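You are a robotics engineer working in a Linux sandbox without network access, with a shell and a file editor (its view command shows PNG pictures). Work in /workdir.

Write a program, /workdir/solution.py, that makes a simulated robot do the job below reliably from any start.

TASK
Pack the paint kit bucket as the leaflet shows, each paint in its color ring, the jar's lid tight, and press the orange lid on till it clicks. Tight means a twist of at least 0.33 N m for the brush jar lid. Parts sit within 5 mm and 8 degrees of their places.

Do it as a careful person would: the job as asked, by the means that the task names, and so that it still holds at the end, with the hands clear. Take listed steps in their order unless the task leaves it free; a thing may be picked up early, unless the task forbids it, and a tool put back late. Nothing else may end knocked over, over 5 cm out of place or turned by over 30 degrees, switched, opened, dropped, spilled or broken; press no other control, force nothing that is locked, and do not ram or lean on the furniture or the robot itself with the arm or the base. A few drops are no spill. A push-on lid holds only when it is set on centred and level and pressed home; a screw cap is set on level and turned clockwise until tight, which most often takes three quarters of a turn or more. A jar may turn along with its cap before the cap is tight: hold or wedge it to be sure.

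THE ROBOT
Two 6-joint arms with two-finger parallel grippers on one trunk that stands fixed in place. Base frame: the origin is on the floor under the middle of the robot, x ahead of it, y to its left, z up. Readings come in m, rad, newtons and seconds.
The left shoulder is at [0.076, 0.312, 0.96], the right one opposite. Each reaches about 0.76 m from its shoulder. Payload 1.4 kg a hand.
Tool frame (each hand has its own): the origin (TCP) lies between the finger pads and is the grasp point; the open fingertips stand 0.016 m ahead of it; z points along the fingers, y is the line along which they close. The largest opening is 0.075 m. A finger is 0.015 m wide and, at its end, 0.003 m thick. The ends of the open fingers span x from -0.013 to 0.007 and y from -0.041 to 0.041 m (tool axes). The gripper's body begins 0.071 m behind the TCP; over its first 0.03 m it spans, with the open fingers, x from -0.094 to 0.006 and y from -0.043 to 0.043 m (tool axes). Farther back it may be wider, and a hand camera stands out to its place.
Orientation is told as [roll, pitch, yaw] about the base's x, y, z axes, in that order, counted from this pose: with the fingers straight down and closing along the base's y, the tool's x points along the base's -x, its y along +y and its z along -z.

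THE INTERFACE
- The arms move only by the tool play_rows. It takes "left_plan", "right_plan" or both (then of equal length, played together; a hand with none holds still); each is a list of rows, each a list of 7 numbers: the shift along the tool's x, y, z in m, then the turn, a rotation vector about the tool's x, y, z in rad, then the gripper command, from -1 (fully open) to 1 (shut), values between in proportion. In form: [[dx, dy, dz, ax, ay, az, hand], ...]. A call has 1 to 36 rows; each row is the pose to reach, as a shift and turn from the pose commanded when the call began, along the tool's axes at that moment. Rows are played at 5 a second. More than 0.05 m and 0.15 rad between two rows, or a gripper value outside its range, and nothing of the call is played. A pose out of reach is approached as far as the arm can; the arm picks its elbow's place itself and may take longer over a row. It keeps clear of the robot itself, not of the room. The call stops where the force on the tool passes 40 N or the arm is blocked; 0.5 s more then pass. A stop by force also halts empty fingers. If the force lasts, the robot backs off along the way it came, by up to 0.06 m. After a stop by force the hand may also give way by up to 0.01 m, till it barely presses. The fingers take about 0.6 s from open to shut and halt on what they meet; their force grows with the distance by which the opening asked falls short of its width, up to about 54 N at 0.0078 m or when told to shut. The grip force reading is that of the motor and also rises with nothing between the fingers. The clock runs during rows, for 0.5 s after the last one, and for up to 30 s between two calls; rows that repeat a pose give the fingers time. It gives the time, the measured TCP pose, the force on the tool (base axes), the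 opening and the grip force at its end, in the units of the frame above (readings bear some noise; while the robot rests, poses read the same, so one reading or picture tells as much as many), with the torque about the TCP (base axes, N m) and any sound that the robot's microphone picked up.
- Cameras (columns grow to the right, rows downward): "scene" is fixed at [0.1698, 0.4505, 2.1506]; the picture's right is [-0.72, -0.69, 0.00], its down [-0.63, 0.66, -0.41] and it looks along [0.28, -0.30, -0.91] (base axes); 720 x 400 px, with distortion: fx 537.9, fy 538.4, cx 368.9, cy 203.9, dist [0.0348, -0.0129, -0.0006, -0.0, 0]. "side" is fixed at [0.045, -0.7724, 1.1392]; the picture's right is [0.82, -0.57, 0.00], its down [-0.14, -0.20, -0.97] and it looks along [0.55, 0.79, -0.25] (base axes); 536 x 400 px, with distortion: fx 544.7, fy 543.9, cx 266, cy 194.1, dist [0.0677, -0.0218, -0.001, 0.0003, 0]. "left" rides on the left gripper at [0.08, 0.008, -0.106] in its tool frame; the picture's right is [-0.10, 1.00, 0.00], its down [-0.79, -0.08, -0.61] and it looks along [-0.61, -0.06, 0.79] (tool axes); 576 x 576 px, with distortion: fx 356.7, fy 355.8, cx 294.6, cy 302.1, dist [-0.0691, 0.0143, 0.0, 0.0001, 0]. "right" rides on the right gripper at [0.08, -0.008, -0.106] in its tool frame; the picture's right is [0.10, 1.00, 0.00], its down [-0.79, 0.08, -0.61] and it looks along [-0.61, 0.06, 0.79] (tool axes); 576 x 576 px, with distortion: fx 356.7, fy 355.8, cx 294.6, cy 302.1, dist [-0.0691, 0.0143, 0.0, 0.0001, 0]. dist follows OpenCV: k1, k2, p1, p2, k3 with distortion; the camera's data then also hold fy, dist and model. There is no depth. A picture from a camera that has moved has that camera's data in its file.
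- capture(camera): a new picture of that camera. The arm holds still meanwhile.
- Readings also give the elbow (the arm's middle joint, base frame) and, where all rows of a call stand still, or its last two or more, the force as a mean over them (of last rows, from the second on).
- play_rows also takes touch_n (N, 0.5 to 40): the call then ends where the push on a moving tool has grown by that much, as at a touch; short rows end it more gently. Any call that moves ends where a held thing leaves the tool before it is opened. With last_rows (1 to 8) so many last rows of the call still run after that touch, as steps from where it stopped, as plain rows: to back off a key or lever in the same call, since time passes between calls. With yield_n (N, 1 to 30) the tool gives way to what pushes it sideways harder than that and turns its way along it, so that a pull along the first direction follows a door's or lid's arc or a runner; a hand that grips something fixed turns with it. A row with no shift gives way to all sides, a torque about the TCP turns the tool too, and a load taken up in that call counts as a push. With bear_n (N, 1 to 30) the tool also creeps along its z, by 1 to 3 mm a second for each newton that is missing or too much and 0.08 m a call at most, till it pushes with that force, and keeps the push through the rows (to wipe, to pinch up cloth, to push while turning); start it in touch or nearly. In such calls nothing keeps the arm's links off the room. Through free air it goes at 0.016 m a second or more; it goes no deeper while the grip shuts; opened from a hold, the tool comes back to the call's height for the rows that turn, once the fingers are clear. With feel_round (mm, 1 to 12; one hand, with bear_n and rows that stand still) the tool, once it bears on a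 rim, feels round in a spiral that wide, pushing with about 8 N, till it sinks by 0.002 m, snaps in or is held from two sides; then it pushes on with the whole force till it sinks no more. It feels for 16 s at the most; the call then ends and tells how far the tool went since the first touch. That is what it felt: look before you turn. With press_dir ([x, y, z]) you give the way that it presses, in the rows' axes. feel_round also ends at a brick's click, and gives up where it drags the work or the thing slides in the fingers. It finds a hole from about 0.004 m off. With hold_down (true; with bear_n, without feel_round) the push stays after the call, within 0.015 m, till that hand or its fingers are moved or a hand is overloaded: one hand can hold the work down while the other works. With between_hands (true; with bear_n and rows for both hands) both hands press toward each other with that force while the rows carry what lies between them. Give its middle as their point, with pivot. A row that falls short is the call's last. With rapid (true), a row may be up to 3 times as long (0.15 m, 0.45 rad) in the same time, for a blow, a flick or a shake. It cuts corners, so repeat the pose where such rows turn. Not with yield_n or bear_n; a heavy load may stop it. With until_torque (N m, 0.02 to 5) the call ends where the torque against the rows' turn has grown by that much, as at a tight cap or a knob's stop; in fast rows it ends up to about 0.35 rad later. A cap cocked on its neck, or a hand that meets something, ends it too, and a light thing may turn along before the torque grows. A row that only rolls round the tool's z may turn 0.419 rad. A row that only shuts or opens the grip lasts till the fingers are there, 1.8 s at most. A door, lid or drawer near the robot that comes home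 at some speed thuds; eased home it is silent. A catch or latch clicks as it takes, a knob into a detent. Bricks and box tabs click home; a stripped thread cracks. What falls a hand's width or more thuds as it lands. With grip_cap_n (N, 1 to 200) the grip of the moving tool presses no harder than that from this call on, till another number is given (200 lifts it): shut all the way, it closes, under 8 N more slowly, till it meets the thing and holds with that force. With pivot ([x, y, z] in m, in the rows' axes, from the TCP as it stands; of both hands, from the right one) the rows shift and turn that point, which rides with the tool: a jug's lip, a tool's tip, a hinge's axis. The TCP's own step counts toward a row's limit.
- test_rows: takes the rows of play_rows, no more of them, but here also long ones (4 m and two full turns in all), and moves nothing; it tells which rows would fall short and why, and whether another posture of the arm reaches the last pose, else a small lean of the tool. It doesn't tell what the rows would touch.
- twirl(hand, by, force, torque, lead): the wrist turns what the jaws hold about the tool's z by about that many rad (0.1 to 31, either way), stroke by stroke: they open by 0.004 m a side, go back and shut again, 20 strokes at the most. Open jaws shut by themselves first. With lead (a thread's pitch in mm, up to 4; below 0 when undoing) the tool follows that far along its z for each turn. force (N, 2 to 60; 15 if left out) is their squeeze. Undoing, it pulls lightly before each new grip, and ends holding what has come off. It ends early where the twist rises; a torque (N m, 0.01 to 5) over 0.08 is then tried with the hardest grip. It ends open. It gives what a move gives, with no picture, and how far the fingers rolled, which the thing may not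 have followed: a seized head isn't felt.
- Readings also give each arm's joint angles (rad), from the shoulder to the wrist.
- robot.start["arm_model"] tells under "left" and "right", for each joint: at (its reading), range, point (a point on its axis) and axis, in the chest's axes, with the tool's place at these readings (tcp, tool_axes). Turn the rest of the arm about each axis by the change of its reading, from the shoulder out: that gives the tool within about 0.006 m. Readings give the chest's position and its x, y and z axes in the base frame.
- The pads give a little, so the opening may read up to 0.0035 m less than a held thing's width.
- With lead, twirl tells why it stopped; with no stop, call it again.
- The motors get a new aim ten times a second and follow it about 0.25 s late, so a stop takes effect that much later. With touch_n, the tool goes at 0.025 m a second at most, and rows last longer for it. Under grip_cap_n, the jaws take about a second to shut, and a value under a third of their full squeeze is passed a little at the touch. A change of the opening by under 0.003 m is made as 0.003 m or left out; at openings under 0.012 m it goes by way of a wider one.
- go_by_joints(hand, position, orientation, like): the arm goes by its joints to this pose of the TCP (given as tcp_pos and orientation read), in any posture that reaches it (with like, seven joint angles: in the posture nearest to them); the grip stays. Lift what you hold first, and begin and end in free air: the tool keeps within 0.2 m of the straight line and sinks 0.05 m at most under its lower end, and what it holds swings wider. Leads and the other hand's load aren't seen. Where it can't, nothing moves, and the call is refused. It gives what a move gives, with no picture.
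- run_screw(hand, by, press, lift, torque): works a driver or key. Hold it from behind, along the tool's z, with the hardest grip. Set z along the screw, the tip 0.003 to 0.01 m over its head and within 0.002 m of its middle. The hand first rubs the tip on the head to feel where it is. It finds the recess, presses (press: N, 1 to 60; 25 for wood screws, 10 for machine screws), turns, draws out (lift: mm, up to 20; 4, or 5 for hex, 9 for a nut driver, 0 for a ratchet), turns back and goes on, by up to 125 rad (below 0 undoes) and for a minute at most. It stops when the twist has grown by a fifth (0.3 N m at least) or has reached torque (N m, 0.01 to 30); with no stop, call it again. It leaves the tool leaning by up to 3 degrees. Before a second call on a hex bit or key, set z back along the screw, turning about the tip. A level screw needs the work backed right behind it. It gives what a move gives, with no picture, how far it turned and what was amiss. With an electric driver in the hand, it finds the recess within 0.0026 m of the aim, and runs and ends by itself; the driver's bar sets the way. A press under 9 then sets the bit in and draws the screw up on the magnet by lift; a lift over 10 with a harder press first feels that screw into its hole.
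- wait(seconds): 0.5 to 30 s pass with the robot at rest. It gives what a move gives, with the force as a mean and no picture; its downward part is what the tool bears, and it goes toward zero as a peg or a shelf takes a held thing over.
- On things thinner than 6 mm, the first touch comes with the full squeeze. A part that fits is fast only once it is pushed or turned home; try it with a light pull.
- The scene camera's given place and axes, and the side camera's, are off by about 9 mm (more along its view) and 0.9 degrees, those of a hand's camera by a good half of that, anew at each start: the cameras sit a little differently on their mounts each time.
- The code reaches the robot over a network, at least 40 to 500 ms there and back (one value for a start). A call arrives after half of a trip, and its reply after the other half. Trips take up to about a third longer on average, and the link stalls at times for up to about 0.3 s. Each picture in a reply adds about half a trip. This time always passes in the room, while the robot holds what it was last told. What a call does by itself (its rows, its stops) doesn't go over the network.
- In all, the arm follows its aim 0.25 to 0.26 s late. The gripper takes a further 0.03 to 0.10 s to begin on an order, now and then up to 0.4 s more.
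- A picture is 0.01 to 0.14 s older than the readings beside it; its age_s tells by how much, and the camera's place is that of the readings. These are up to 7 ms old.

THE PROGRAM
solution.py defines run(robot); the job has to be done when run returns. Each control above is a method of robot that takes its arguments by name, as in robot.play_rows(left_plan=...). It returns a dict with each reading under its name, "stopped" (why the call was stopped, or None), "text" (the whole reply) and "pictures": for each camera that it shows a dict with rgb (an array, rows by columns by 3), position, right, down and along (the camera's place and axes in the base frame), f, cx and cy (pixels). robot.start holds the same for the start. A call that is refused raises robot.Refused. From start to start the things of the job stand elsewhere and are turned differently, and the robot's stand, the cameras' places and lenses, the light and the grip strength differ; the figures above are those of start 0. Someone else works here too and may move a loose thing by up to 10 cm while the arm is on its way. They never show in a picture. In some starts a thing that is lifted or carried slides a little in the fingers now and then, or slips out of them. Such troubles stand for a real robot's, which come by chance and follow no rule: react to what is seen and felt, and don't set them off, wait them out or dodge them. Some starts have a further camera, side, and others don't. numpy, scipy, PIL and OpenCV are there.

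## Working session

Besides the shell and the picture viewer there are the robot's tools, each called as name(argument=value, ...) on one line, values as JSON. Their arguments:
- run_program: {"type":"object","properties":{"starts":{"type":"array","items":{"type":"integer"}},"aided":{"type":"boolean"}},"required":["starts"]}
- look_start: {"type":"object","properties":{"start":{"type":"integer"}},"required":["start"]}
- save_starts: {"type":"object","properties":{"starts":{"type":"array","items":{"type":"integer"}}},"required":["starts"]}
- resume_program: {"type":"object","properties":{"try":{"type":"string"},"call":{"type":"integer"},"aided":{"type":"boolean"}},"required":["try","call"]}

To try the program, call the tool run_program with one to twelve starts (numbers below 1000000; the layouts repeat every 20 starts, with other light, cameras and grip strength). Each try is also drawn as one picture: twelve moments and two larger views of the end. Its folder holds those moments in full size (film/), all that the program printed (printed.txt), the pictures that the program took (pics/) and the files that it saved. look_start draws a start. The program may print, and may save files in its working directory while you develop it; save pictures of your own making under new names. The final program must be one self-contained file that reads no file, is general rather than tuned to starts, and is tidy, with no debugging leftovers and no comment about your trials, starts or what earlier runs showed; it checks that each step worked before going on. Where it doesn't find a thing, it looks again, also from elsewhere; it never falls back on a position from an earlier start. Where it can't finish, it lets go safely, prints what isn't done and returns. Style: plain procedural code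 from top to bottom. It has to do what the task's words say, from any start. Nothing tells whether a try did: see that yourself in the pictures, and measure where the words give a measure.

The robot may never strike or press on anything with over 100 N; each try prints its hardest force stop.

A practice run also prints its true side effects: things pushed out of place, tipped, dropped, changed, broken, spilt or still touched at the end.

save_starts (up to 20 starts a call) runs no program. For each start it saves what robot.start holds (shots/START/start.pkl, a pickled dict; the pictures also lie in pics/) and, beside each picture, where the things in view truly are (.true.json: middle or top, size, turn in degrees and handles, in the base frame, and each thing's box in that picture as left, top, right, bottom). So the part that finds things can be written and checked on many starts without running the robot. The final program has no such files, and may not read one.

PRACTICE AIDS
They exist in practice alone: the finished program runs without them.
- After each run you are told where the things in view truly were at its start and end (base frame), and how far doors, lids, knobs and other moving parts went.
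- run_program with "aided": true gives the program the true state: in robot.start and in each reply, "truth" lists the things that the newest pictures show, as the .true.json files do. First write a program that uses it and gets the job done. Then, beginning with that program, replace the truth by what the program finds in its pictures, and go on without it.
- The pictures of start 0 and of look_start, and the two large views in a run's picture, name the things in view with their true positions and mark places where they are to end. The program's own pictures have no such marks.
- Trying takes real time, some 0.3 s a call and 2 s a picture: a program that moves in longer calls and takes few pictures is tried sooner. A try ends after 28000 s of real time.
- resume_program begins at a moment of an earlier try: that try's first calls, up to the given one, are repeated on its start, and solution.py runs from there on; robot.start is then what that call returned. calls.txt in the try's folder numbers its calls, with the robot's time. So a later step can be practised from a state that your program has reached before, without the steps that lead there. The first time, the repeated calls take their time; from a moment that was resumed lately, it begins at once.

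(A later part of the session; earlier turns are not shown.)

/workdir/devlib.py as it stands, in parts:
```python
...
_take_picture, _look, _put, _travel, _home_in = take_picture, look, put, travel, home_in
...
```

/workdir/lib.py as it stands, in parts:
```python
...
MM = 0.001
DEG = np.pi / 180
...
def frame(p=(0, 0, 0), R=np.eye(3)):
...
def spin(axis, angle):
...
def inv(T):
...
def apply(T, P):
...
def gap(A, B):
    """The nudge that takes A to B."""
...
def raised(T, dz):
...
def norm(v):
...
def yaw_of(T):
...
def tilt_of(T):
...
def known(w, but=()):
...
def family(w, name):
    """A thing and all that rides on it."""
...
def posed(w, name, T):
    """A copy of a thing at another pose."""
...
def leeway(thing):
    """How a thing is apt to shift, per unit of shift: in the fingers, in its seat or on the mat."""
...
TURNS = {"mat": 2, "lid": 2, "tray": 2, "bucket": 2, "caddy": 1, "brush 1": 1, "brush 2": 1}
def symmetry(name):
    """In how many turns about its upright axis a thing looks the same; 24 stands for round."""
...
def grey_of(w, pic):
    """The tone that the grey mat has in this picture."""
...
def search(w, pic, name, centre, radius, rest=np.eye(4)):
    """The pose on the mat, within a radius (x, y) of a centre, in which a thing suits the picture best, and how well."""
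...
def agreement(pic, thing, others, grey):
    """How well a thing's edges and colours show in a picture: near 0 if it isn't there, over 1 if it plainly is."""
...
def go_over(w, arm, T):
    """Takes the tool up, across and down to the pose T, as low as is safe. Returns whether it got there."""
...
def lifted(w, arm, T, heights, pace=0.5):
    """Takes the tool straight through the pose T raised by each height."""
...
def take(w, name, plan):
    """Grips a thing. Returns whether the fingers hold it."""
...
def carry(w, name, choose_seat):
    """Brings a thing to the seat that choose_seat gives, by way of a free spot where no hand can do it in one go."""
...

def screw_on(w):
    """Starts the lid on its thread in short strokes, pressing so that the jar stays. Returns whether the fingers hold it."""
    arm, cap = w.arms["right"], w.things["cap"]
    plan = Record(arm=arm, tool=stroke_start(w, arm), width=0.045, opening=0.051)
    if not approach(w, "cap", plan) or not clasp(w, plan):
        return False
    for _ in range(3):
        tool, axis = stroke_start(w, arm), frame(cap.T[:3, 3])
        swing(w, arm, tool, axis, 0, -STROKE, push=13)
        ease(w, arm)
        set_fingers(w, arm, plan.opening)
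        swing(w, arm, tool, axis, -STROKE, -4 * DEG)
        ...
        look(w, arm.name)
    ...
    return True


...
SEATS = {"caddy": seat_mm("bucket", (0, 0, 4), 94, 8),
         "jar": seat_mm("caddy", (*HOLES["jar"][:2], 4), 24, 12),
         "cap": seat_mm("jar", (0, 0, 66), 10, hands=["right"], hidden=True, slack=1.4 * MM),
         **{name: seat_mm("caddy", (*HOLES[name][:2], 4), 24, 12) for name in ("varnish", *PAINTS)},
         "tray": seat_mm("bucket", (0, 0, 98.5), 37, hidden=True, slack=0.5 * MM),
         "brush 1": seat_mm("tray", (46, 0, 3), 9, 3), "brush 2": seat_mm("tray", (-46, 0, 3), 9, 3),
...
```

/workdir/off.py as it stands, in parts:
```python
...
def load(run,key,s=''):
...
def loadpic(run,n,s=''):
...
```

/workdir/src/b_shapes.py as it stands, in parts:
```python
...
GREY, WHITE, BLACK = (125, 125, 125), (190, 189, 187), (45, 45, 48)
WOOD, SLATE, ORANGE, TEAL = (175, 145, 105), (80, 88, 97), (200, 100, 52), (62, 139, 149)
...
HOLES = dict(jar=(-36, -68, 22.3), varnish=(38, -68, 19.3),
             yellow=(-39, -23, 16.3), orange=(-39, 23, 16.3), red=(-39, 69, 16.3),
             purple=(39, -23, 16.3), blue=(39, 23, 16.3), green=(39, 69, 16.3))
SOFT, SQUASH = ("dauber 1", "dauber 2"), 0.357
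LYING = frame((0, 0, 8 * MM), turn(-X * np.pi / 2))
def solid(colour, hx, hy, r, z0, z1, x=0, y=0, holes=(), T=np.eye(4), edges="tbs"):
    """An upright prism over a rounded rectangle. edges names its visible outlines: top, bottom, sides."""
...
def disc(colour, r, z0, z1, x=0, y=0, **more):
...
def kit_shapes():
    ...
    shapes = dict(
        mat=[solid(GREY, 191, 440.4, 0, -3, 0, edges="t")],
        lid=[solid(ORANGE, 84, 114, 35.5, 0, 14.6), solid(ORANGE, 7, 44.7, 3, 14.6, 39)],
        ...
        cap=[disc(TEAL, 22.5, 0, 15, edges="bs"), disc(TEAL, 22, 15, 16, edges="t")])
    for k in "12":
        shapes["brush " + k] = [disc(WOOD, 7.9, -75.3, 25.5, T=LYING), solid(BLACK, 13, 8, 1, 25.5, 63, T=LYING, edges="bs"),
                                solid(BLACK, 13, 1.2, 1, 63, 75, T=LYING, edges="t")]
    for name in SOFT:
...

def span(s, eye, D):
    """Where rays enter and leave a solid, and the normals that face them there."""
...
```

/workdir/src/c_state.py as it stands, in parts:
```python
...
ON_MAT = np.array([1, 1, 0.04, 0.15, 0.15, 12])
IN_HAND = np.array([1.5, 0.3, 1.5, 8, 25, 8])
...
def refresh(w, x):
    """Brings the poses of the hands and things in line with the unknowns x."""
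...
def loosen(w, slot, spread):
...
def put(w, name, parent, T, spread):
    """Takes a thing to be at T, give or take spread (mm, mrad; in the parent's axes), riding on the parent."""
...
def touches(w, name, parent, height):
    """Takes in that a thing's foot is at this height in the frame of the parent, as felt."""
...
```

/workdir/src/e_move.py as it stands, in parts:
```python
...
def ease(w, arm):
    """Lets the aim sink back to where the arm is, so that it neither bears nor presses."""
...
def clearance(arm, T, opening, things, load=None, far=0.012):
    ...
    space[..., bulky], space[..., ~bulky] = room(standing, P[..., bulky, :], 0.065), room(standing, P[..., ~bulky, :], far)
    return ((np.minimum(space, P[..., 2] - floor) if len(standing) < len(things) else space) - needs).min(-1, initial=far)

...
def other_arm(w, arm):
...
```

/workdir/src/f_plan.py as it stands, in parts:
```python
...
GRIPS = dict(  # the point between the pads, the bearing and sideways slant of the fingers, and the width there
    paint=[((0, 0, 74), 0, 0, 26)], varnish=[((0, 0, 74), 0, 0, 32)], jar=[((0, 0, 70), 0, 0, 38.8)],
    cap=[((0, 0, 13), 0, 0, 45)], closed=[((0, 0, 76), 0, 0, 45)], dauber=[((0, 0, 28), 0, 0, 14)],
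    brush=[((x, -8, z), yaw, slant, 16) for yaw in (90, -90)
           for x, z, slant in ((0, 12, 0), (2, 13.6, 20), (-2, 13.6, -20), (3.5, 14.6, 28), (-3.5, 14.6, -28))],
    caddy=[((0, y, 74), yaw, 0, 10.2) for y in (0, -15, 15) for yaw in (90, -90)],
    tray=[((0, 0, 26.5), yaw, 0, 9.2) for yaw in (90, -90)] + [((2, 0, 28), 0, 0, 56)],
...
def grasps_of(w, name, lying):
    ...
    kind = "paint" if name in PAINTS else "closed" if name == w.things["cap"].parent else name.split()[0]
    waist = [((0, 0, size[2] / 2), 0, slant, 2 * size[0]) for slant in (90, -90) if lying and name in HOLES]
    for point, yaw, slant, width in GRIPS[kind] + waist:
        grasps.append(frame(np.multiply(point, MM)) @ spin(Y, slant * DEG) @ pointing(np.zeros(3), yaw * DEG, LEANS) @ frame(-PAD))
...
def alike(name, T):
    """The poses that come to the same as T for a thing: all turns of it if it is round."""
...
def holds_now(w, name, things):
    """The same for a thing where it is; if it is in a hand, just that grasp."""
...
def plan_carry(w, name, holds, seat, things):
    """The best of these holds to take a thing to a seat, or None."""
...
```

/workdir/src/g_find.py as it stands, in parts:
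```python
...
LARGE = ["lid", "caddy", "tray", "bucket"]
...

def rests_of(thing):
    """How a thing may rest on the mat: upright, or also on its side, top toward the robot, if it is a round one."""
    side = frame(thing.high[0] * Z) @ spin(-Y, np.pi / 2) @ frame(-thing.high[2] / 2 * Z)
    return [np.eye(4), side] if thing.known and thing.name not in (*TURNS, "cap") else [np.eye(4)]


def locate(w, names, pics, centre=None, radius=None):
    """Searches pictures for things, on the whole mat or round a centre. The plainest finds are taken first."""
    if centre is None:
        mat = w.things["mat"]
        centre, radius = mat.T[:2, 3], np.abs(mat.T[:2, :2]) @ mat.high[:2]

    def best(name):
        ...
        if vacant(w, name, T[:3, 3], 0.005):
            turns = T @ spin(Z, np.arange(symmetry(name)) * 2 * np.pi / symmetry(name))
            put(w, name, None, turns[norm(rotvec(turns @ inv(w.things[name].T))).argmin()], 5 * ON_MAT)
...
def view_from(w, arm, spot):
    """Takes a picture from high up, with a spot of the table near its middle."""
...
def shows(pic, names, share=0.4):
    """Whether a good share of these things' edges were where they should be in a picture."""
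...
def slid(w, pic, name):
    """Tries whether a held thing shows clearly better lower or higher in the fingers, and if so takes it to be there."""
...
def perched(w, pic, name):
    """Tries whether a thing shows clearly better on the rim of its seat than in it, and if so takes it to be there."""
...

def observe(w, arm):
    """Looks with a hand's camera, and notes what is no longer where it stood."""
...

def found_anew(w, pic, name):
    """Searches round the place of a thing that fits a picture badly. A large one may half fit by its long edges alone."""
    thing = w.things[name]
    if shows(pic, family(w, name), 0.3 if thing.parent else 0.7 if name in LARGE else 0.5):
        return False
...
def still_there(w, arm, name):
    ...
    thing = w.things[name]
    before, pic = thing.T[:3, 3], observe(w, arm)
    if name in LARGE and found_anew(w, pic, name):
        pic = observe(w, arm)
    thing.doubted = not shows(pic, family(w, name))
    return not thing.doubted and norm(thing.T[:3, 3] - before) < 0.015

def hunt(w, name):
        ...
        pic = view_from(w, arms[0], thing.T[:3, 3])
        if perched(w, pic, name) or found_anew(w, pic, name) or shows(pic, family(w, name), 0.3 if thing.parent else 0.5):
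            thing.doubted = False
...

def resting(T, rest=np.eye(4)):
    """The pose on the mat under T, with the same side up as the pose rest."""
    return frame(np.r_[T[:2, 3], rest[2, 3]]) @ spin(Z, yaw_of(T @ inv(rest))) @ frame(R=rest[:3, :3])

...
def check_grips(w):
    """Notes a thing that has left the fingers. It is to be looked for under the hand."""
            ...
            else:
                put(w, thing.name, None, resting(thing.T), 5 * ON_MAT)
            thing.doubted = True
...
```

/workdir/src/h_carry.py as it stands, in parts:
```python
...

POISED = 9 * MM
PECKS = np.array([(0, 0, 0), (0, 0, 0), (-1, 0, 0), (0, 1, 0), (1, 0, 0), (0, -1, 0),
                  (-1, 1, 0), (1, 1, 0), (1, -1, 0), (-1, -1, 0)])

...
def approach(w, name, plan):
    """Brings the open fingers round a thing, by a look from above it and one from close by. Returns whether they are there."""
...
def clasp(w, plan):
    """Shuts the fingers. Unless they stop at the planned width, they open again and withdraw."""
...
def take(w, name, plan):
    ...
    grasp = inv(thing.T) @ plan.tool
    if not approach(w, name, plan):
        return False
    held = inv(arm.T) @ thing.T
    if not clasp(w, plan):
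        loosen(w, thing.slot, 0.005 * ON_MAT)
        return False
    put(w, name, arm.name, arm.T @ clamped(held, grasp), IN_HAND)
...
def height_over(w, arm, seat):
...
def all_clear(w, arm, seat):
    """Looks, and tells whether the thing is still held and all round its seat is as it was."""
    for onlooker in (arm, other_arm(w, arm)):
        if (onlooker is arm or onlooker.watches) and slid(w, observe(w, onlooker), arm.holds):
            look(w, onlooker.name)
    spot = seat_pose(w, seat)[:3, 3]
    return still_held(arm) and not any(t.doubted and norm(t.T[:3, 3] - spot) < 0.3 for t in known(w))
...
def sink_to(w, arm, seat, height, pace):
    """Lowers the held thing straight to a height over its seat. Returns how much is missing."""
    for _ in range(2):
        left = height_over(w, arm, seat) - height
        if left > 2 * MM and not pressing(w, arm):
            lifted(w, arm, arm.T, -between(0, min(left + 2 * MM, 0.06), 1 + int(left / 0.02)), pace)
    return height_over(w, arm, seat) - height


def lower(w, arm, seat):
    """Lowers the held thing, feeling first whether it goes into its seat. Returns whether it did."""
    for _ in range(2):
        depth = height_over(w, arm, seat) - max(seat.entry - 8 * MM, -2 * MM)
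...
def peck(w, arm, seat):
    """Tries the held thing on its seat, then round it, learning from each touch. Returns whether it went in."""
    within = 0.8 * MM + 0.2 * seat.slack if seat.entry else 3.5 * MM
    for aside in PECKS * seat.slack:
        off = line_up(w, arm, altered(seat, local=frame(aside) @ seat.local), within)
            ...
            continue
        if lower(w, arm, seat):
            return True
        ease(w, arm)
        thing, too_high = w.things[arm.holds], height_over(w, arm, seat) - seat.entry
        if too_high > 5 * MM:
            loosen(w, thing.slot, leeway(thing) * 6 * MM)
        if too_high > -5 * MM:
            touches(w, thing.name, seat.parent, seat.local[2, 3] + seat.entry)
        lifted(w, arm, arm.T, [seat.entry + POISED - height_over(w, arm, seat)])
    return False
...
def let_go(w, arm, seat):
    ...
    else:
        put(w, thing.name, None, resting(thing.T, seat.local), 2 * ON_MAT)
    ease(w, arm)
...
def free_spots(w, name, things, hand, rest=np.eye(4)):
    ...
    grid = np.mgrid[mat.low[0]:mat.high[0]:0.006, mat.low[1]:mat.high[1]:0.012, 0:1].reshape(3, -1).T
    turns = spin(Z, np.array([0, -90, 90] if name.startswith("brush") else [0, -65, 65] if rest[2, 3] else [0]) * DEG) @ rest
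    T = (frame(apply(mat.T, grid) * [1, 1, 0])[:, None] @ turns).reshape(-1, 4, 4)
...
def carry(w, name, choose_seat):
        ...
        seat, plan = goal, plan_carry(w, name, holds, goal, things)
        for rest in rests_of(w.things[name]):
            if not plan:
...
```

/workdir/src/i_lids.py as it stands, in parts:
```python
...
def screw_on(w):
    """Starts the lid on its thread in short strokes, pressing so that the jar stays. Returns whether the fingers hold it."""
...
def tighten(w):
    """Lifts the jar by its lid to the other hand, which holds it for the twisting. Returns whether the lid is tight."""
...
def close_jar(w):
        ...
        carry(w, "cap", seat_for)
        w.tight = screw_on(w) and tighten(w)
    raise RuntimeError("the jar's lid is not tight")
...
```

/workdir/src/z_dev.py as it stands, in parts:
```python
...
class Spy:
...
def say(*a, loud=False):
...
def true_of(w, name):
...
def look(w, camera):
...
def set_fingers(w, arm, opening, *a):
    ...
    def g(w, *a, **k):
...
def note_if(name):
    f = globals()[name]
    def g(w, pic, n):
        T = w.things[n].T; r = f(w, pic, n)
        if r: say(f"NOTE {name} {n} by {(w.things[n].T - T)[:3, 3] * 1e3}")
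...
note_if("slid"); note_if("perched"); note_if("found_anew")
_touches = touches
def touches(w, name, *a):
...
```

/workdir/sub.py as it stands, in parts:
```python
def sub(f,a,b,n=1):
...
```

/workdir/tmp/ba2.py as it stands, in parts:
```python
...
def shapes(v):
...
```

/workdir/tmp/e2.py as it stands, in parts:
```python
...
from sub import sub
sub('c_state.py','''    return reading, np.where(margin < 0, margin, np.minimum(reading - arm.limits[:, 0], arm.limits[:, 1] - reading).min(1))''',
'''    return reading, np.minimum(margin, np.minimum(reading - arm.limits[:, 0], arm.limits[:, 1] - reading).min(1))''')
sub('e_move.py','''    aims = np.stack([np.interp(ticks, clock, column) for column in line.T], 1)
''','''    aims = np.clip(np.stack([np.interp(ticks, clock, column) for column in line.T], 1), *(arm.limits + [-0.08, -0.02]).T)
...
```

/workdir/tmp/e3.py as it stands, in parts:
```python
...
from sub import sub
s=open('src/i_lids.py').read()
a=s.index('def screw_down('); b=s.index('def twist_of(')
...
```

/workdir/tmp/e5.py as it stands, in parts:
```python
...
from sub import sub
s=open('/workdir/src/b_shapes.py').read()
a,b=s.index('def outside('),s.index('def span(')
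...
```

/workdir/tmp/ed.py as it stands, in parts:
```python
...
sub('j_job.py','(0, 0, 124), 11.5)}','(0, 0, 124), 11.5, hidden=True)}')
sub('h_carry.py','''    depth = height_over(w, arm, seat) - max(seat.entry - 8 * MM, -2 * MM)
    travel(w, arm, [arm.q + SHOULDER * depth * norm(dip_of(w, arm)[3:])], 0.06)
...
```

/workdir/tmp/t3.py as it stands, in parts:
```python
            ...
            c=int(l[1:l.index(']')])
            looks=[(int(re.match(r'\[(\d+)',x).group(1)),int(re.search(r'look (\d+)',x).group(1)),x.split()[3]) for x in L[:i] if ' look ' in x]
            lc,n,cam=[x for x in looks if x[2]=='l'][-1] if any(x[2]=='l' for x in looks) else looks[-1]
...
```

```bash
cd /workdir; cat > tmp/b1.py <<'E'
import pickle,glob,numpy as np
last={}
for f in sorted(glob.glob('runs/052_start46/dbg/p*.pkl')):
    import sys; sys.path.insert(0,'.')
    s=pickle.load(open(f,'rb')); T=s['truth']
    if not T: continue
    T=T['things'] if isinstance(T,dict) else T
    o=[(e['name'][-5:],tuple(np.round(np.array(e['centre'])*1e3).astype(int).tolist()),e['tilt']) for e in T if 'short foam' in e['name'] or 'caddy' in e['name']]
    new=[x for x in o if x not in last]
    for x in o: last[x]=1
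    if new and (f[-7:-4]<'070' or f[-7:-4]>'185'): print(f[-7:-4],s['calls'],new)
E
./r tmp/b1.py | head -50; awk '/== STEP 14 /,/== STEP 16 /' runs/052_start46/dbg/log.txt | cut -c1-150 | grep -v look
```

```text
001 2 [('caddy', (505, -290, 791), 0), ('brush', (445, -10, 757), 0), ('brush', (500, -10, 757), 0)]
010 33 [('brush', (457, -427, 802), 2)]
011 37 [('brush', (455, -430, 761), 3)]
012 43 [('brush', (455, -430, 757), 0)]
013 47 [('caddy', (471, -278, 791), 0)]
015 59 [('brush', (421, -19, 761), 90)]
038 110 [('brush', (412, -319, 891), 90)]
039 113 [('brush', (260, -500, 992), 90)]
040 114 [('brush', (260, -500, 993), 90)]
041 117 [('brush', (456, -396, 884), 90)]
042 120 [('brush', (457, -396, 765), 90)]
043 128 [('brush', (455, -396, 760), 90)]
191 742 [('caddy', (448, -34, 795), 0)]
193 749 [('brush', (441, -487, 748), 180)]
201 774 [('brush', (442, -484, 748), 180)]
203 780 [('brush', (443, -460, 756), 94)]
204 782 [('brush', (443, -459, 756), 94)]
205 783 [('brush', (443, -459, 756), 95)]
206 789 [('brush', (444, -458, 756), 87), ('brush', (442, -483, 748), 180)]
208 796 [('brush', (445, -454, 756), 87)]
209 802 [('brush', (455, -296, 794), 180)]
210 806 [('brush', (460, -301, 766), 176)]
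211 813 [('brush', (456, -298, 757), 180)]
215 826 [('brush', (489, -37, 934), 178)]
216 829 [('brush', (497, -34, 876), 178)]
217 831 [('brush', (494, -35, 860), 179)]
218 835 [('brush', (494, -36, 859), 180)]
221 847 [('brush', (402, -34, 930), 90)]
222 851 [('brush', (403, -30, 872), 89)]
223 856 [('brush', (400, -32, 873), 90)]
224 860 [('brush', (405, -31, 875), 89)]
225 862 [('brush', (404, -31, 874), 89)]
226 867 [('brush', (402, -32, 874), 90)]
227 870 [('brush', (402, -30, 874), 89)]
228 875 [('brush', (399, -32, 872), 91)]
229 879 [('brush', (404, -28, 874), 89)]
230 884 [('brush', (402, -29, 873), 91), ('brush', (494, -35, 859), 180)]
231 887 [('brush', (405, -30, 873), 89)]
232 890 [('brush', (403, -32, 863), 90)]
233 894 [('brush', (404, -32, 863), 90)]
[230] == STEP 14 pack caddy real 1031
[230] take caddy at [ 479.6 -273.6   -0.3] right merit 5.3 lean 30 bearing 91
[238]   shut 9.7
[238] take -> True
[238] set caddy w 9.7 on bucket [456.9 -32.2   4. ]
[239]   ! play_rows {} stopped in row 8 (right hand): the held thing left the tool; the commanded pose is now the measured one
[239] set_down -> False
[239] NOTE LOST caddy at [ 484.7 -273.4  160.2]
[239] hunt caddy
[242] locate -> ['caddy']
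[242] NOTE found_anew caddy by [ -3.5 -46.1   0. ]
[243] hunt -> None
[243] take caddy at [ 474.4 -301.6   -0. ] right merit 5.3 lean 30 bearing 86
[251]   shut 9.7
[251] take -> True
[251] set caddy w 9.7 on bucket [456.8 -32.5   4. ]
[252]   ! play_rows {} stopped in row 9 (right hand): the held thing left the tool; the commanded pose is now the measured one
[252] set_down -> False
[252] NOTE LOST caddy at [ 480.9 -303.4  169. ]
[252] hunt caddy
[256] hunt -> None
[256] take caddy at [ 475.2 -312.    -0. ] right merit 5.3 lean 30 bearing 82
[263]   shut 9.7
[263] take -> True
[263] set caddy w 9.7 on bucket [456.8 -32.3   4. ]
[275]   lower True from [-0.2  0.5  0.4] to [-1.8  1.3  1.1] q2 1.36 drop 0 Fz -0.6->2.4
[279] set_down -> True
[279] == STEP 15 pack jar real 1181
[279] take jar at [530.7 195.4   0.3] left merit 4.4 lean 37 bearing -17
[290]   shut 36.4
[290] take -> True
[290] NOTE INJECT slide jar 7
[290] set jar w 36.4 on caddy [420.8 -99.4   7.8]
[294] set_down -> False
[294] hunt brush 2
[299] locate -> ['brush 2']
[299] NOTE found_anew brush 2 by [-22.3 -81.1   0. ]
[300] hunt -> None
[300] set jar w 36.4 on caddy [420.6 -99.4   7.8]
[320]   lower True from [ 0.   0.6 -1.2] to [-0.9  2.2  8.2] q2 1.10 drop 12 Fz 0.4->1.5
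[324] set_down -> True
[324] == STEP 16 pack cap real 1326
```

```bash
cd /workdir; cat tmp/off.py 2>/dev/null || cat off.py; cat r; cat tmp/sub.py 2>/dev/null || cat sub.py; cat build.py; cp -r src src_ctx13
```

```text
import sys,glob,subprocess,os
parts=[open(f).read() for f in sorted(glob.glob('/workdir/src/[a-y]_*.py'))]+[open('/workdir/src/z_dev.py').read()]
open('/workdir/devlib.py','w').write('\n\n'.join(parts)); sys.path.insert(0,'/workdir')
from devlib import *
import devlib
def rundir(run,s=''): return sorted(glob.glob(f'/workdir/runs/{run:03d}_start{s}*'))[0]
def load(run,key,s=''):
    return restore(pickle.load(open(f'{rundir(run,s)}/dbg/s{key}.pkl','rb')))
def loadpic(run,n,s=''):
    S=pickle.load(open(f'{rundir(run,s)}/dbg/p{n:03d}.pkl','rb')); S['P']=S['P'].astype(float); w=restore(S); D.truth=S['truth']
    p=dict(S['picture']); p['rgb']=cv2.imdecode(p['rgb'],1); return w,prepare(w,S['camera'],p)
def save(ims,cols=3):
    h=max(i.shape[0] for i in ims); w=max(i.shape[1] for i in ims); ims=[np.pad(i,((0,h-i.shape[0]),(0,w-i.shape[1]),(0,0))) for i in ims]
    cols=min(cols,len(ims)); ims+=[ims[0]*0]*(-len(ims)%cols)
    cv2.imwrite('/workdir/tmp/a.png',np.vstack([np.hstack(ims[i:i+cols]) for i in range(0,len(ims),cols)])[...,::-1])
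#!/bin/bash
cd /workdir; python - < "$1" "${@:2}"
def sub(f,a,b,n=1):
    f='/workdir/src/'+f if '/' not in f else f
    s=open(f).read(); assert s.count(a)>=1,(f,a); open(f,'w').write(s.replace(a,b) if n==0 else s.replace(a,b,n))
import sys,glob
parts=[open(f).read().rstrip('\n') for f in sorted(glob.glob('/workdir/src/[a-y]_*.py'))]
open('/workdir/lib.py','w').write('\n\n\n'.join(parts)+'\n')
if len(sys.argv)>1 and sys.argv[1]=='final': open('/workdir/solution.py','w').write('\n\n\n'.join(parts)+'\n')
elif len(sys.argv)>1:
    parts.append(open('/workdir/src/z_dev.py').read())
    for a in sys.argv[1:]:
        if a.endswith('.py'): parts.append(open(a).read())
        elif '=' in a: parts.append(a)
    open('/workdir/solution.py','w').write('\n\n\n'.join(parts)+'\n')
```

```bash
cd /workdir; cat > tmp/c1.py <<'E'
from off import *
import re
def test(run,s,ns):
    o=''
    for n in ns:
        w,pic=loadpic(run,n,s)
        if w.arms['right'].holds!='cap': continue
        devlib.take_picture=lambda w,c:pic
        pic=devlib._look(w,pic.camera)
        cap,jar=w.things['cap'],w.things['jar']
        if norm((cap.T-jar.T)[:2,3])>0.03: continue
        others,grey=known(w,['jar']),grey_of(w,pic)
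        h=posed(w,'jar',cap.T@inv(SEATS['cap'].local))
        o+=f" {n}{pic.camera[0]} h{(cap.T-jar.T)[2,3]*1e3-66:.0f} s{pic.support.get('jar',(0,0))[0]:.2f} {agreement(pic,jar,others,grey):.2f}/{agreement(pic,h,others,grey):.2f} |"
    print(run,s,o)
test(52,'47',list(range(70,96))+[103,110,111,148,149])
for s in ('45','46','48','50','53','54','55'):
    L=open(f'runs/052_start{s}/dbg/log.txt').read(); L=L[L.index('== STEP 16'):L.index('screw_on')]; L=L[L.index('on jar'):]
    test(52,s,[int(x) for x in re.findall(r'look (\d+)',L)][:12])
E
time ./r tmp/c1.py
```

```text
52 47  70r h90 s0.59 0.81/0.27 | 71l h90 s0.63 0.59/0.28 | 72r h20 s0.46 0.36/0.07 | 73l h20 s0.85 0.59/0.35 | 74r h20 s0.45 0.39/0.15 | 75l h19 s0.83 0.58/0.23 | 76r h17 s0.00 0.00/0.00 | 77l h17 s0.75 0.58/0.21 | 78r h16 s1.00 0.00/0.00 | 79l h15 s0.85 0.54/0.45 | 80r h19 s0.56 0.33/0.00 | 81l h18 s0.79 0.54/0.25 | 82r h18 s0.60 0.39/0.11 | 83l h17 s0.79 0.53/0.25 | 84r h16 s0.56 0.00/0.00 | 85l h14 s0.43 0.29/0.44 | 86r h25 s0.19 0.06/0.26 | 87l h24 s0.03 0.06/0.44 | 88r h25 s0.40 0.39/0.28 | 89l h24 s0.13 0.15/0.46 | 90r h29 s0.56 0.54/0.31 | 91l h24 s0.03 0.11/0.45 | 92r h18 s0.21 0.10/0.32 | 93r h32 s0.24 0.19/0.26 | 94l h32 s0.08 0.07/0.49 | 95r h25 s0.47 0.45/0.00 | 103l h36 s0.29 0.20/0.53 | 110r h32 s0.24 0.09/0.24 | 111l h31 s0.07 0.11/0.47 | 148r h33 s0.45 0.17/0.30 | 149l h32 s0.31 0.21/0.48 |
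52 45  70r h93 s0.58 0.76/0.23 | 71l h93 s0.58 0.58/0.25 | 72r h15 s0.33 0.00/0.00 | 73l h14 s0.74 0.46/0.26 | 74r h15 s0.20 0.00/0.00 | 75l h15 s0.71 0.46/0.33 | 76r h21 s0.57 0.55/0.13 | 77l h21 s0.79 0.52/0.20 | 78r h17 s0.43 0.37/0.00 | 79l h17 s0.73 0.50/0.28 | 80r h2 s0.00 0.00/0.00 |
52 46  98r h90 s0.61 0.81/0.15 | 99l h90 s0.60 0.64/0.20 | 100r h18 s0.00 0.00/0.00 | 101l h17 s0.64 0.58/0.38 | 102r h18 s0.25 0.00/0.00 | 103l h17 s0.59 0.55/0.28 | 104r h2 s0.00 0.00/0.00 |
52 48  63r h92 s0.40 0.63/0.15 | 64l h93 s0.47 0.52/0.12 | 65r h20 s0.67 0.43/0.07 | 66l h19 s0.48 0.52/0.34 | 67r h19 s0.62 0.38/0.09 | 68l h18 s0.55 0.51/0.26 | 69r h19 s0.52 0.33/0.10 | 70l h19 s0.62 0.51/0.24 | 71r h1 s0.00 0.00/0.00 |
52 50  55r h86 s0.53 0.66/0.16 | 56l h90 s0.55 0.62/0.16 | 57r h21 s0.78 0.51/0.06 | 58l h21 s0.62 0.59/0.31 | 59r h18 s0.87 0.54/0.05 | 60l h18 s0.80 0.62/0.30 | 61r h22 s0.75 0.53/0.09 | 62l h22 s0.65 0.62/0.30 | 63r h17 s0.46 0.37/0.00 | 64l h17 s0.88 0.69/0.32 | 65r h19 s0.00 0.00/0.00 | 66l h19 s0.79 0.67/0.56 |
52 53  59r h92 s0.44 0.77/0.18 | 60l h92 s0.50 0.80/0.20 | 61r h18 s0.65 0.50/0.00 | 62l h18 s1.00 0.00/0.00 | 63r h1 s0.00 0.00/0.00 |
52 54  69r h96 s0.46 0.68/0.16 | 70l h96 s0.58 0.86/0.12 | 71r h20 s0.69 0.41/0.13 | 72l h20 s0.58 0.59/0.19 | 73r h14 s0.56 0.31/0.10 | 74l h14 s0.56 0.39/0.18 | 75r h14 s0.58 0.36/0.09 | 76l h14 s0.72 0.42/0.22 | 77r h24 s0.76 0.52/0.09 | 78l h24 s0.55 0.67/0.22 | 79r h18 s0.00 0.00/0.00 | 80l h18 s0.59 0.60/0.39 |
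52 55  70r h91 s0.63 0.76/0.23 | 71l h91 s0.68 0.70/0.22 | 72r h18 s0.50 0.29/0.00 | 73l h18 s0.72 0.60/0.36 | 74r h19 s0.64 0.39/0.13 | 75l h18 s0.74 0.68/0.37 | 76r h17 s0.76 0.46/0.36 | 77l h16 s0.77 0.61/0.40 | 78r h16 s0.75 0.00/0.00 | 79l h15 s0.77 0.62/0.54 | 80r h19 s0.50 0.43/0.23 | 81l h18 s0.72 0.61/0.31 |
real	0m50.838s
user	0m50.435s
sys	0m0.408s
```

```bash
cd /workdir; cat > tmp/e1.py <<'E'
from sub import sub
sub('b_shapes.py','mat=[solid(GREY, 191, 440.4, 0, -3, 0, edges="t")]','mat=[solid(GREY, 191, 440.4, 0, -9, 0, edges="t")]')
sub('b_shapes.py','''def span(s, eye, D):''','''def ground(mat, P):
    """The height of what lies under points P: the mat, or the table beside it."""
    return mat.low[2] * (np.abs(apply(inv(mat.T), P)[..., :2]) > mat.high[:2] + 4 * MM).any(-1)


def span(s, eye, D):''')
sub('e_move.py','''    return ((np.minimum(space, P[..., 2] - floor) if len(standing) < len(things) else space) - needs).min(-1, initial=far)''',
'''    for mat in (t for t in things if t.name == "mat"):
        space = np.minimum(space, P[..., 2] - ground(mat, P) - floor)
    return (space - needs).min(-1, initial=far)''')
sub('g_find.py','''def rests_of(thing):
    """How a thing may rest on the mat: upright, or also on its side, top toward the robot, if it is a round one."""
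    side = frame(thing.high[0] * Z) @ spin(-Y, np.pi / 2) @ frame(-thing.high[2] / 2 * Z)
    return [np.eye(4), side] if thing.known and thing.name not in (*TURNS, "cap") else [np.eye(4)]
''','''def rests_of(thing, roll=90 * DEG):
    """How a thing may rest on the mat: as it should, or, once it has been handled, on its side.

    A round one then has its top toward the robot, and a brush is rolled onto the edge of its head.
    """
    if not thing.known or thing.name in (*LARGE, "cap"):
        return [np.eye(4)]
    if thing.name in BRUSHES:
        return [np.eye(4), frame(12 * MM * Z) @ spin(X, 3 * DEG) @ spin(Y, roll) @ frame(-8 * MM * Z)]
    return [np.eye(4), frame(thing.high[0] * Z) @ spin(-Y, np.pi / 2) @ frame(-thing.high[2] / 2 * Z)]
''')
sub('g_find.py','''    if centre is None:
        mat = w.things["mat"]
        centre,''','''    mat = w.things["mat"]
    if centre is None:
        centre,''')
sub('g_find.py','''            turns = T @ spin(Z, np.arange(symmetry(name)) * 2 * np.pi / symmetry(name))''','''            turns = raised(T, ground(mat, T[:3, 3])) @ spin(Z, np.arange(symmetry(name)) * 2 * np.pi / symmetry(name))''')
sub('g_find.py','''    before, pic = thing.T[:3, 3], observe(w, arm)
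    if name in LARGE and found_anew(w, pic, name):''','''    before, pic = thing.T, observe(w, arm)
    if name in TURNS and found_anew(w, pic, name):''')
sub('g_find.py','''norm(thing.T[:3, 3] - before) < 0.015''','''norm(gap(before, thing.T) * [1, 1, 1, 0.02, 0.02, 0.02]) < 0.015''')
sub('g_find.py','''def resting(T, rest=np.eye(4)):
    """The pose on the mat under T, with the same side up as the pose rest."""
    return frame(np.r_[T[:2, 3], rest[2, 3]]) @ spin(Z, yaw_of(T @ inv(rest))) @ frame(R=rest[:3, :3])''','''def resting(thing):
    """The pose in which a thing comes to rest on the mat under it."""
    rests = np.concatenate([alike(thing.name, rest) for rest in rests_of(thing)])
    rest = rests[(rests[:, 2, :3] @ thing.T[2, :3]).argmax()]
    return frame(np.r_[thing.T[:2, 3], rest[2, 3]]) @ spin(Z, yaw_of(thing.T @ inv(rest))) @ frame(R=rest[:3, :3])''')
sub('g_find.py','resting(thing.T), 5','resting(thing), 5')
sub('h_carry.py','resting(thing.T, seat.local)','resting(thing)')
sub('g_find.py','''def observe(w, arm):''','''def caught(w, pic, arm):
    """Tries whether the jar shows clearly better hanging from its held lid than standing, and if so takes it to be held."""
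    jar, cap = w.things["jar"], w.things["cap"]
    if arm.holds != "cap" or norm(cap.T[:2, 3] - jar.T[:2, 3]) > 0.03:
        return False
    hanging, others, grey = posed(w, "jar", cap.T @ inv(SEATS["cap"].local)), known(w, ["jar"]), grey_of(w, pic)
    better = agreement(pic, hanging, others, grey) > max(0.3, agreement(pic, jar, others, grey) + 0.15)
    if better:
        put(w, "jar", arm.name, hanging.T, IN_HAND)
        put(w, "cap", "jar", cap.T, 0.3 * ON_MAT)
        arm.holds = "jar"
    return better


def observe(w, arm):''')
sub('h_carry.py','''    for onlooker in (arm, other_arm(w, arm)):
        if (onlooker is arm or onlooker.watches) and slid(w, observe(w, onlooker), arm.holds):
            look(w, onlooker.name)
''','''    for onlooker in [arm] + [other_arm(w, arm)] * other_arm(w, arm).watches:
        pic = observe(w, onlooker)
        if slid(w, pic, arm.holds):
            look(w, onlooker.name)
        elif caught(w, pic, arm):
            return False
''')
sub('h_carry.py','''        if lower(w, arm, seat):
            return True
        ease(w, arm)
        thing, too_high = w.things[arm.holds], height_over(w, arm, seat) - seat.entry
        if too_high > 5 * MM:
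            loosen(w, thing.slot, leeway(thing) * 6 * MM)
        if too_high > -5 * MM:
            touches(w, thing.name, seat.parent, seat.local[2, 3] + seat.entry)
''','''        for _ in range(2):
            if lower(w, arm, seat):
                return True
            ease(w, arm)
            too_high = height_over(w, arm, seat) - seat.entry
            if too_high > -5 * MM:
                loosen(w, thing.slot, leeway(thing) * 6 * MM * (too_high > 5 * MM))
                touches(w, thing.name, seat.parent, seat.local[2, 3] + seat.entry)
                break
''')
sub('h_carry.py','''    within = 0.8 * MM + 0.2 * seat.slack if seat.entry else 3.5 * MM
''','''    thing, within = w.things[arm.holds], 0.8 * MM + 0.2 * seat.slack if seat.entry else 3.5 * MM
''')
sub('h_carry.py','''    if not approach(w, name, plan):
        return False
    held = inv(arm.T) @ thing.T
    if not clasp(w, plan):
        loosen(w, thing.slot, 0.005 * ON_MAT)
        return False''','''    held = inv(arm.T) @ thing.T if approach(w, name, plan) else None
    if held is None or not clasp(w, plan):
        loosen(w, thing.slot, ASKEW * MM)
        return False''')
sub('c_state.py','''SHAKE = ''','''ASKEW = np.array([4, 4, 2, 80, 80, 60])
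SHAKE = ''')
sub('h_carry.py','''for rest in rests_of(w.things[name]):''','''for rest in rests_of(w.things[name], TIPPING):''')
sub('h_carry.py','''POISED = 9 * MM
''','''POISED = 9 * MM
TIPPING = 38 * DEG  # a brush that is let go with this roll falls flat
''')
sub('h_carry.py','name.startswith("brush")','name in BRUSHES')
sub('b_shapes.py','''SOFT, SQUASH =''','''BRUSHES = ("brush 1", "brush 2")
SOFT, SQUASH =''')
sub('b_shapes.py','''    for k in "12":
        shapes["brush " + k] = [disc(WOOD, 7.9, -75.3, 25.5, T=LYING), solid(BLACK, 13, 8, 1, 25.5, 63, T=LYING, edges="bs"),
                                solid(BLACK, 13, 1.2, 1, 63, 75, T=LYING, edges="t")]''','''    for name in BRUSHES:
        shapes[name] = [disc(WOOD, 7.9, -75.3, 25.5, T=LYING), solid(BLACK, 13, 8, 1, 25.5, 63, T=LYING, edges="bs"),
                        solid(BLACK, 13, 1.2, 1, 63, 75, T=LYING, edges="t")]''')
sub('f_plan.py','''    waist = [((0, 0, size[2] / 2), 0, slant, 2 * size[0]) for slant in (90, -90) if lying and name in HOLES]
    for point, yaw, slant, width in GRIPS[kind] + waist:''','''    waist = [((0, 0, size[2] / 2), 0, slant, 2 * size[0]) for slant in (90, -90) if name in HOLES]
    for point, yaw, slant, width in GRIPS[kind] + (GRIPS["on_edge"] if name in BRUSHES else waist) * int(lying):''')
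sub('f_plan.py','''    caddy=[((0, y, 74)''','''    on_edge=[((x, -8, z), yaw, slant, 16) for yaw in (90, -90) for x, z, slant in ((-5.6, 10, -70), (-6.6, 11.5, -62))],
    caddy=[((0, y, 74)''')
sub('i_lids.py','''w.tight = screw_on(w) and tighten(w)''','''w.tight = w.things["jar"].parent == "caddy" and screw_on(w) and tighten(w)''')
sub('z_dev.py','''_touches = touches''','''_caught = caught
def caught(w, pic, arm):
    r = _caught(w, pic, arm)
    if r: say("NOTE caught")
    return r
_touches = touches''')
E
./r tmp/e1.py
cat > tmp/c2.py <<'E'
from off import *
import time
def seq(run,s,ns,name,loos):
    w,pic=loadpic(run,ns[0],s); t=w.things[name]
    for n in ns:
        w2,pic=loadpic(run,n,s); t2=w2.things[name]
        t2.local=t.local; w2.x[t2.slot]=w.x[t.slot]; P=w.P[np.ix_(t.slot,t.slot)].copy(); w2.P[t2.slot,:]=0; w2.P[:,t2.slot]=0; w2.P[np.ix_(t2.slot,t2.slot)]=P+np.diag(np.square([.0005]*3+[0]*3))
        w,t=w2,t2; refresh(w,w.x)
        devlib.take_picture=lambda w,c:pic; pic=devlib._look(w,pic.camera)
        print(n,pic.support.get(name),true_of(w,name)[0],tilt_of(t.T)/DEG,true_of(w,name)[1]['tilt'])
        if n in loos: loosen(w,t.slot,ASKEW*MM)
    return w
w=seq(52,'49',[144,145,146,147,148,149,150],'green',[144])
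things=known(w,['green']); p=plan_carry(w,'green',holds_now(w,'green',things),SEATS['green'],things); print(p and p.merit)
for run,s,n,name in [(52,'46',17,'brush 2'),(52,'46',20,'brush 2'),(52,'46',15,'brush 2'),(52,'46',18,'brush 2'),(52,'46',13,'brush 2'),(52,'46',212,'brush 1'),(52,'46',219,'brush 2'),(52,'46',199,'brush 1')]:
    w,pic=loadpic(run,n,s); devlib.take_picture=lambda w,c:pic; pic=devlib._look(w,pic.camera); t=w.things[name]; t0=time.time()
    print(n,pic.support.get(name),[round(search(w,pic,name,t.T[:2,3],np.array([.12,.12]),r)[0],2) for r in rests_of(t)],round(time.time()-t0),true_of(w,name)[1]['tilt'])
E
./r tmp/c2.py
```

```text
144 (np.float64(0.39361702127659576), 94) [ 1.3  9.1 -9.6] 89.99719432957555 79
145 (np.float64(0.8524590163934426), 122) [-0.7 10.4 -3. ] 81.13589851859415 79
146 (np.float64(0.860655737704918), 122) [-0.7 10.5 -3. ] 80.94976392002663 79
147 (np.float64(0.7551020408163265), 98) [-1.3 10.5 -2.3] 80.86740115342926 79
148 (np.float64(0.8677685950413223), 121) [-1.2 10.6 -2.3] 80.87818204112176 79
149 (np.float64(0.8512396694214877), 121) [-1.2 10.6 -2.4] 80.87654107368454 79
150 (np.float64(0.75), 96) [-1.2 10.7 -2.3] 80.87086984625154 79
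None
17 (np.float64(0.36893203883495146), 103) [np.float64(0.76), np.float64(0.78)] 4 90
20 (np.float64(0.3854166666666667), 96) [np.float64(0.76), np.float64(0.86)] 4 90
15 (np.float64(0.5730337078651685), 89) [np.float64(0.82), np.float64(1.13)] 3 90
18 (np.float64(0.8020833333333334), 96) [np.float64(0.98), np.float64(1.14)] 3 90
13 (np.float64(0.6796116504854369), 103) [np.float64(0.98), np.float64(0.58)] 7 0
212 (np.float64(0.7314410480349346), 92) [np.float64(0.94), np.float64(0.42)] 5 180
219 (np.float64(0.6417910447761193), 67) [np.float64(0.95), np.float64(1.04)] 5 87
199 (np.float64(0.7729468599033815), 41) [np.float64(0.39), np.float64(0.24)] 4 180
```

```bash
cd /workdir; cat > tmp/e2.py <<'E'
from sub import sub
sub('g_find.py','''def found_anew(w, pic, name):
    """Searches round the place of a thing that fits a picture badly. A large one may half fit by its long edges alone."""
    thing = w.things[name]
    if shows(pic, family(w, name), 0.3 if thing.parent else 0.7 if name in LARGE else 0.5):''','''def found_anew(w, pic, name, enough=0.5):
    """Searches round the place of a thing that fits a picture badly. A large one may half fit by its long edges alone."""
    thing = w.things[name]
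    if shows(pic, family(w, name), 0.3 if thing.parent else 0.7 if name in LARGE else enough):''')
sub('g_find.py','''        if perched(w, pic, name) or found_anew(w, pic, name) or shows(pic, family(w, name), 0.3 if thing.parent else 0.5):''',
'''        moved = perched(w, pic, name) or found_anew(w, pic, name, 1.0 if name in BRUSHES else 0.5)
        if moved or shows(pic, family(w, name), 0.3 if thing.parent else 0.5):''')
sub('z_dev.py','''    def g(w, pic, n):
        T = w.things[n].T; r = f(w, pic, n)''','''    def g(w, pic, n, *a):
        T = w.things[n].T; r = f(w, pic, n, *a)''')
E
./r tmp/e2.py; cat tmp/a3.py | head -20
cat > tmp/a4.py <<'E'
def AFTER(w):
    name = 'brush 2'; mode = int(abs(w.robot.start['left_tcp_pos'][0]) * 1e4) % 2
    for mode in (0, 1):
        things = known(w, [name]); hold = [h for h in holds_now(w, name, things) if h.arm.name == 'right'][0]; arm = hold.arm
        s = np.arcsin(np.clip(-hold.grasps[:, 0, 2], -1, 1))
        i = (hold.merit - hold.against * (2 if mode else .3) - (0 if mode else 6 * np.abs(s + .48))).argmax()
        assert take(w, name, Record(arm=arm, tool=hold.tools[i], width=hold.widths[i], opening=hold.openings[i], merit=1))
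        t = w.things[name]; grasp = inv(t.T) @ arm.T
        T = frame([.44, -.49, .012]) @ spin(Z, -110 * DEG * np.sign(-grasp[1, 0] * 0 + 1) if 0 else yaw_of(t.T)) if mode else frame(t.T[:3, 3] + .04 * Z) @ spin(Z, yaw_of(t.T)) @ spin(Y, 82 * DEG) @ frame(-8 * MM * Z)
        if mode: T = frame([.44, -.475, .004]) @ spin(Z, yaw_of(t.T))
        lifted(w, arm, arm.T, [.03, .06]); say("NOTE went", go_over(w, arm, T @ grasp)); set_fingers(w, arm, .045); lifted(w, arm, arm.T, [.03, .06]); set_fingers(w, arm, 0)
        say("NOTE INJECT", mode); check_grips(w)
        carry(w, name, waiting_spot); say("NOTE done", t.T[:3, 3] * 1e3, true_of(w, name)[1])
        view_from(w, arm, t.T[:3, 3]); say("NOTE true", true_of(w, name)[1]['centre'], true_of(w, name)[1]['tilt'])
E
python build.py dev VERB=1 STOP=2 tmp/a4.py
```

```text
_new_world = new_world
def new_world(robot):
    g = np.random.default_rng(int(abs(robot.start["left_tcp_pos"][0] * 1e4 + robot.start["right_tcp_pos"][1] * 1e7)))
    bottles = list(g.permutation(["varnish", "jar", *PAINTS])); rest = list(g.permutation(["bucket", "caddy", "tray", "lid", "cap", "brush 1", "brush 2", "dauber 1"]))
    DROPS.update({str(bottles[0]): 0.11, str(rest[0]): 0.1})
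    SLIDES.update({str(n): float(g.uniform(5, 10)) for n in bottles[1:3]})
    SLIDES.update({str(n): float(g.uniform(6, 12)) if n in LARGE else float(g.uniform(3, 5)) for n in rest[1:4]})
    say("NOTE plan", DROPS, SLIDES)
    return _new_world(robot)
```

run_program(starts=[45,46,48], aided=true)

```text
start 45: the program ran to its end; ended at 480 s after 185 calls; force stops 0; side effects: none; picture: runs/053_start45/film.png
truly, at the start (base frame, m): paint caddy middle [0.505, -0.29, 0.791], turned -90.0 degrees; travel paint middle [0.455, 0.253, 0.79], turned -16.0 degrees; travel paint middle [0.525, 0.385, 0.79], turned 95.0 degrees; travel paint middle [0.455, 0.385, 0.79], turned -90.0 degrees; travel paint middle [0.525, 0.253, 0.79], turned 169.0 degrees; travel paint middle [0.455, 0.187, 0.79], turned 21.0 degrees; travel paint middle [0.455, 0.319, 0.79], turned -53.0 degrees; varnish bottle middle [0.525, 0.319, 0.79], turned -10.0 degrees; brush jar middle [0.525, 0.187, 0.787], turned -90.0 degrees; brush tray middle [0.68, -0.295, 0.766], turned -90.0 degrees; short foam brush middle [0.445, -0.01, 0.757], turned -90.0 degrees; sponge dauber middle [0.45, -0.14, 0.764], turned -90.0 degrees; short foam brush middle [0.5, -0.01, 0.757], turned -90.0 degrees; sponge dauber middle [0.515, -0.14, 0.764], turned -90.0 degrees; brush jar lid middle [0.455, 0.13, 0.757], turned -90.0 degrees; paint kit lid middle [0.665, 0.285, 0.768], turned -90.0 degrees
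truly, at the end (base frame, m): paint caddy middle [0.507, -0.29, 0.791], turned -89.0 degrees; travel paint middle [0.455, 0.253, 0.79], turned -16.0 degrees; travel paint middle [0.525, 0.385, 0.79], turned 95.0 degrees; travel paint middle [0.455, 0.385, 0.79], turned -90.0 degrees; travel paint middle [0.525, 0.253, 0.79], turned 169.0 degrees; travel paint middle [0.455, 0.187, 0.79], turned 21.0 degrees; travel paint middle [0.455, 0.319, 0.79], turned -53.0 degrees; varnish bottle middle [0.525, 0.319, 0.79], turned -10.0 degrees; brush jar middle [0.525, 0.187, 0.787], turned -90.0 degrees; brush tray middle [0.68, -0.295, 0.766], turned -90.0 degrees; short foam brush middle [0.459, -0.429, 0.757], turned 180.0 degrees; sponge dauber middle [0.45, -0.14, 0.764], turned -90.0 degrees; short foam brush middle [0.415, -0.326, 0.757], turned -92.0 degrees; sponge dauber middle [0.515, -0.14, 0.764], turned -90.0 degrees; brush jar lid middle [0.455, 0.13, 0.757], turned -90.0 degrees; paint kit lid middle [0.665, 0.285, 0.768], turned -90.0 degrees
[185 480s] END real 452

start 46: the program ran to its end; ended at 303 s after 119 calls; force stops 0; side effects: none; picture: runs/053_start46/film.png
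truly, at the start (base frame, m): paint caddy middle [0.505, -0.29, 0.791], turned -90.0 degrees; travel paint middle [0.455, 0.253, 0.79], turned -16.0 degrees; travel paint middle [0.525, 0.385, 0.79], turned 95.0 degrees; travel paint middle [0.455, 0.385, 0.79], turned -90.0 degrees; travel paint middle [0.525, 0.253, 0.79], turned 169.0 degrees; travel paint middle [0.455, 0.187, 0.79], turned 21.0 degrees; travel paint middle [0.455, 0.319, 0.79], turned -53.0 degrees; varnish bottle middle [0.525, 0.319, 0.79], turned -10.0 degrees; brush jar middle [0.525, 0.187, 0.787], turned -90.0 degrees; brush tray middle [0.68, -0.295, 0.766], turned -90.0 degrees; short foam brush middle [0.445, -0.01, 0.757], turned -90.0 degrees; sponge dauber middle [0.45, -0.14, 0.764], turned -90.0 degrees; short foam brush middle [0.5, -0.01, 0.757], turned -90.0 degrees; sponge dauber middle [0.515, -0.14, 0.764], turned -90.0 degrees; brush jar lid middle [0.455, 0.13, 0.757], turned -90.0 degrees; paint kit lid middle [0.665, 0.285, 0.768], turned -90.0 degrees
truly, at the end (base frame, m): paint caddy middle [0.505, -0.29, 0.791], turned -90.0 degrees; travel paint middle [0.455, 0.253, 0.79], turned -16.0 degrees; travel paint middle [0.525, 0.385, 0.79], turned 95.0 degrees; travel paint middle [0.455, 0.385, 0.79], turned -90.0 degrees; travel paint middle [0.525, 0.253, 0.79], turned 169.0 degrees; travel paint middle [0.455, 0.187, 0.79], turned 21.0 degrees; travel paint middle [0.455, 0.319, 0.79], turned -53.0 degrees; varnish bottle middle [0.525, 0.319, 0.79], turned -10.0 degrees; brush jar middle [0.525, 0.187, 0.787], turned -90.0 degrees; brush tray middle [0.68, -0.295, 0.766], turned -90.0 degrees; short foam brush middle [0.414, -0.328, 0.757], turned -90.0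 degrees; sponge dauber middle [0.45, -0.14, 0.764], turned -90.0 degrees; short foam brush middle [0.457, -0.429, 0.757], turned 174.0 degrees; sponge dauber middle [0.515, -0.14, 0.764], turned -90.0 degrees; brush jar lid middle [0.455, 0.13, 0.757], turned -90.0 degrees; paint kit lid middle [0.665, 0.285, 0.768], turned -90.0 degrees
~^^^^^^^^^^^^^^^^^^^^^^^^^^^^^^^^^^^^^^^^^^^^^^^^^^^^^^^^^^^^^^^^^^^^^^^^^^^^^^^^^^^^^^^^^^^^^^^^^^^^^^^
AssertionError

[119 297s] END real 353

start 48: the program ran to its end; ended at 414 s after 174 calls; force stops 0; side effects: none; picture: runs/053_start48/film.png
truly, at the start (base frame, m): paint caddy middle [0.505, -0.29, 0.791], turned -90.0 degrees; travel paint middle [0.455, 0.253, 0.79], turned -16.0 degrees; travel paint middle [0.525, 0.385, 0.79], turned 95.0 degrees; travel paint middle [0.455, 0.385, 0.79], turned -90.0 degrees; travel paint middle [0.525, 0.253, 0.79], turned 169.0 degrees; travel paint middle [0.455, 0.187, 0.79], turned 21.0 degrees; travel paint middle [0.455, 0.319, 0.79], turned -53.0 degrees; varnish bottle middle [0.525, 0.319, 0.79], turned -10.0 degrees; brush jar middle [0.525, 0.187, 0.787], turned -90.0 degrees; brush tray middle [0.68, -0.295, 0.766], turned -90.0 degrees; short foam brush middle [0.445, -0.01, 0.757], turned -90.0 degrees; sponge dauber middle [0.45, -0.14, 0.764], turned -90.0 degrees; short foam brush middle [0.5, -0.01, 0.757], turned -90.0 degrees; sponge dauber middle [0.515, -0.14, 0.764], turned -90.0 degrees; brush jar lid middle [0.455, 0.13, 0.757], turned -90.0 degrees; paint kit lid middle [0.665, 0.285, 0.768], turned -90.0 degrees
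truly, at the end (base frame, m): paint caddy middle [0.506, -0.29, 0.791], turned -90.0 degrees; travel paint middle [0.455, 0.253, 0.79], turned -16.0 degrees; travel paint middle [0.525, 0.385, 0.79], turned 95.0 degrees; travel paint middle [0.455, 0.385, 0.79], turned -90.0 degrees; travel paint middle [0.525, 0.253, 0.79], turned 169.0 degrees; travel paint middle [0.455, 0.187, 0.79], turned 21.0 degrees; travel paint middle [0.455, 0.319, 0.79], turned -53.0 degrees; varnish bottle middle [0.525, 0.319, 0.79], turned -10.0 degrees; brush jar middle [0.525, 0.187, 0.787], turned -90.0 degrees; brush tray middle [0.68, -0.295, 0.766], turned -90.0 degrees; short foam brush middle [0.456, -0.428, 0.757], turned -179.0 degrees; sponge dauber middle [0.45, -0.14, 0.764], turned -90.0 degrees; short foam brush middle [0.415, -0.238, 0.757], turned -90.0 degrees; sponge dauber middle [0.515, -0.14, 0.764], turned -90.0 degrees; brush jar lid middle [0.455, 0.13, 0.757], turned -90.0 degrees; paint kit lid middle [0.665, 0.285, 0.768], turned -90.0 degrees
[174 413s] END real 437
```

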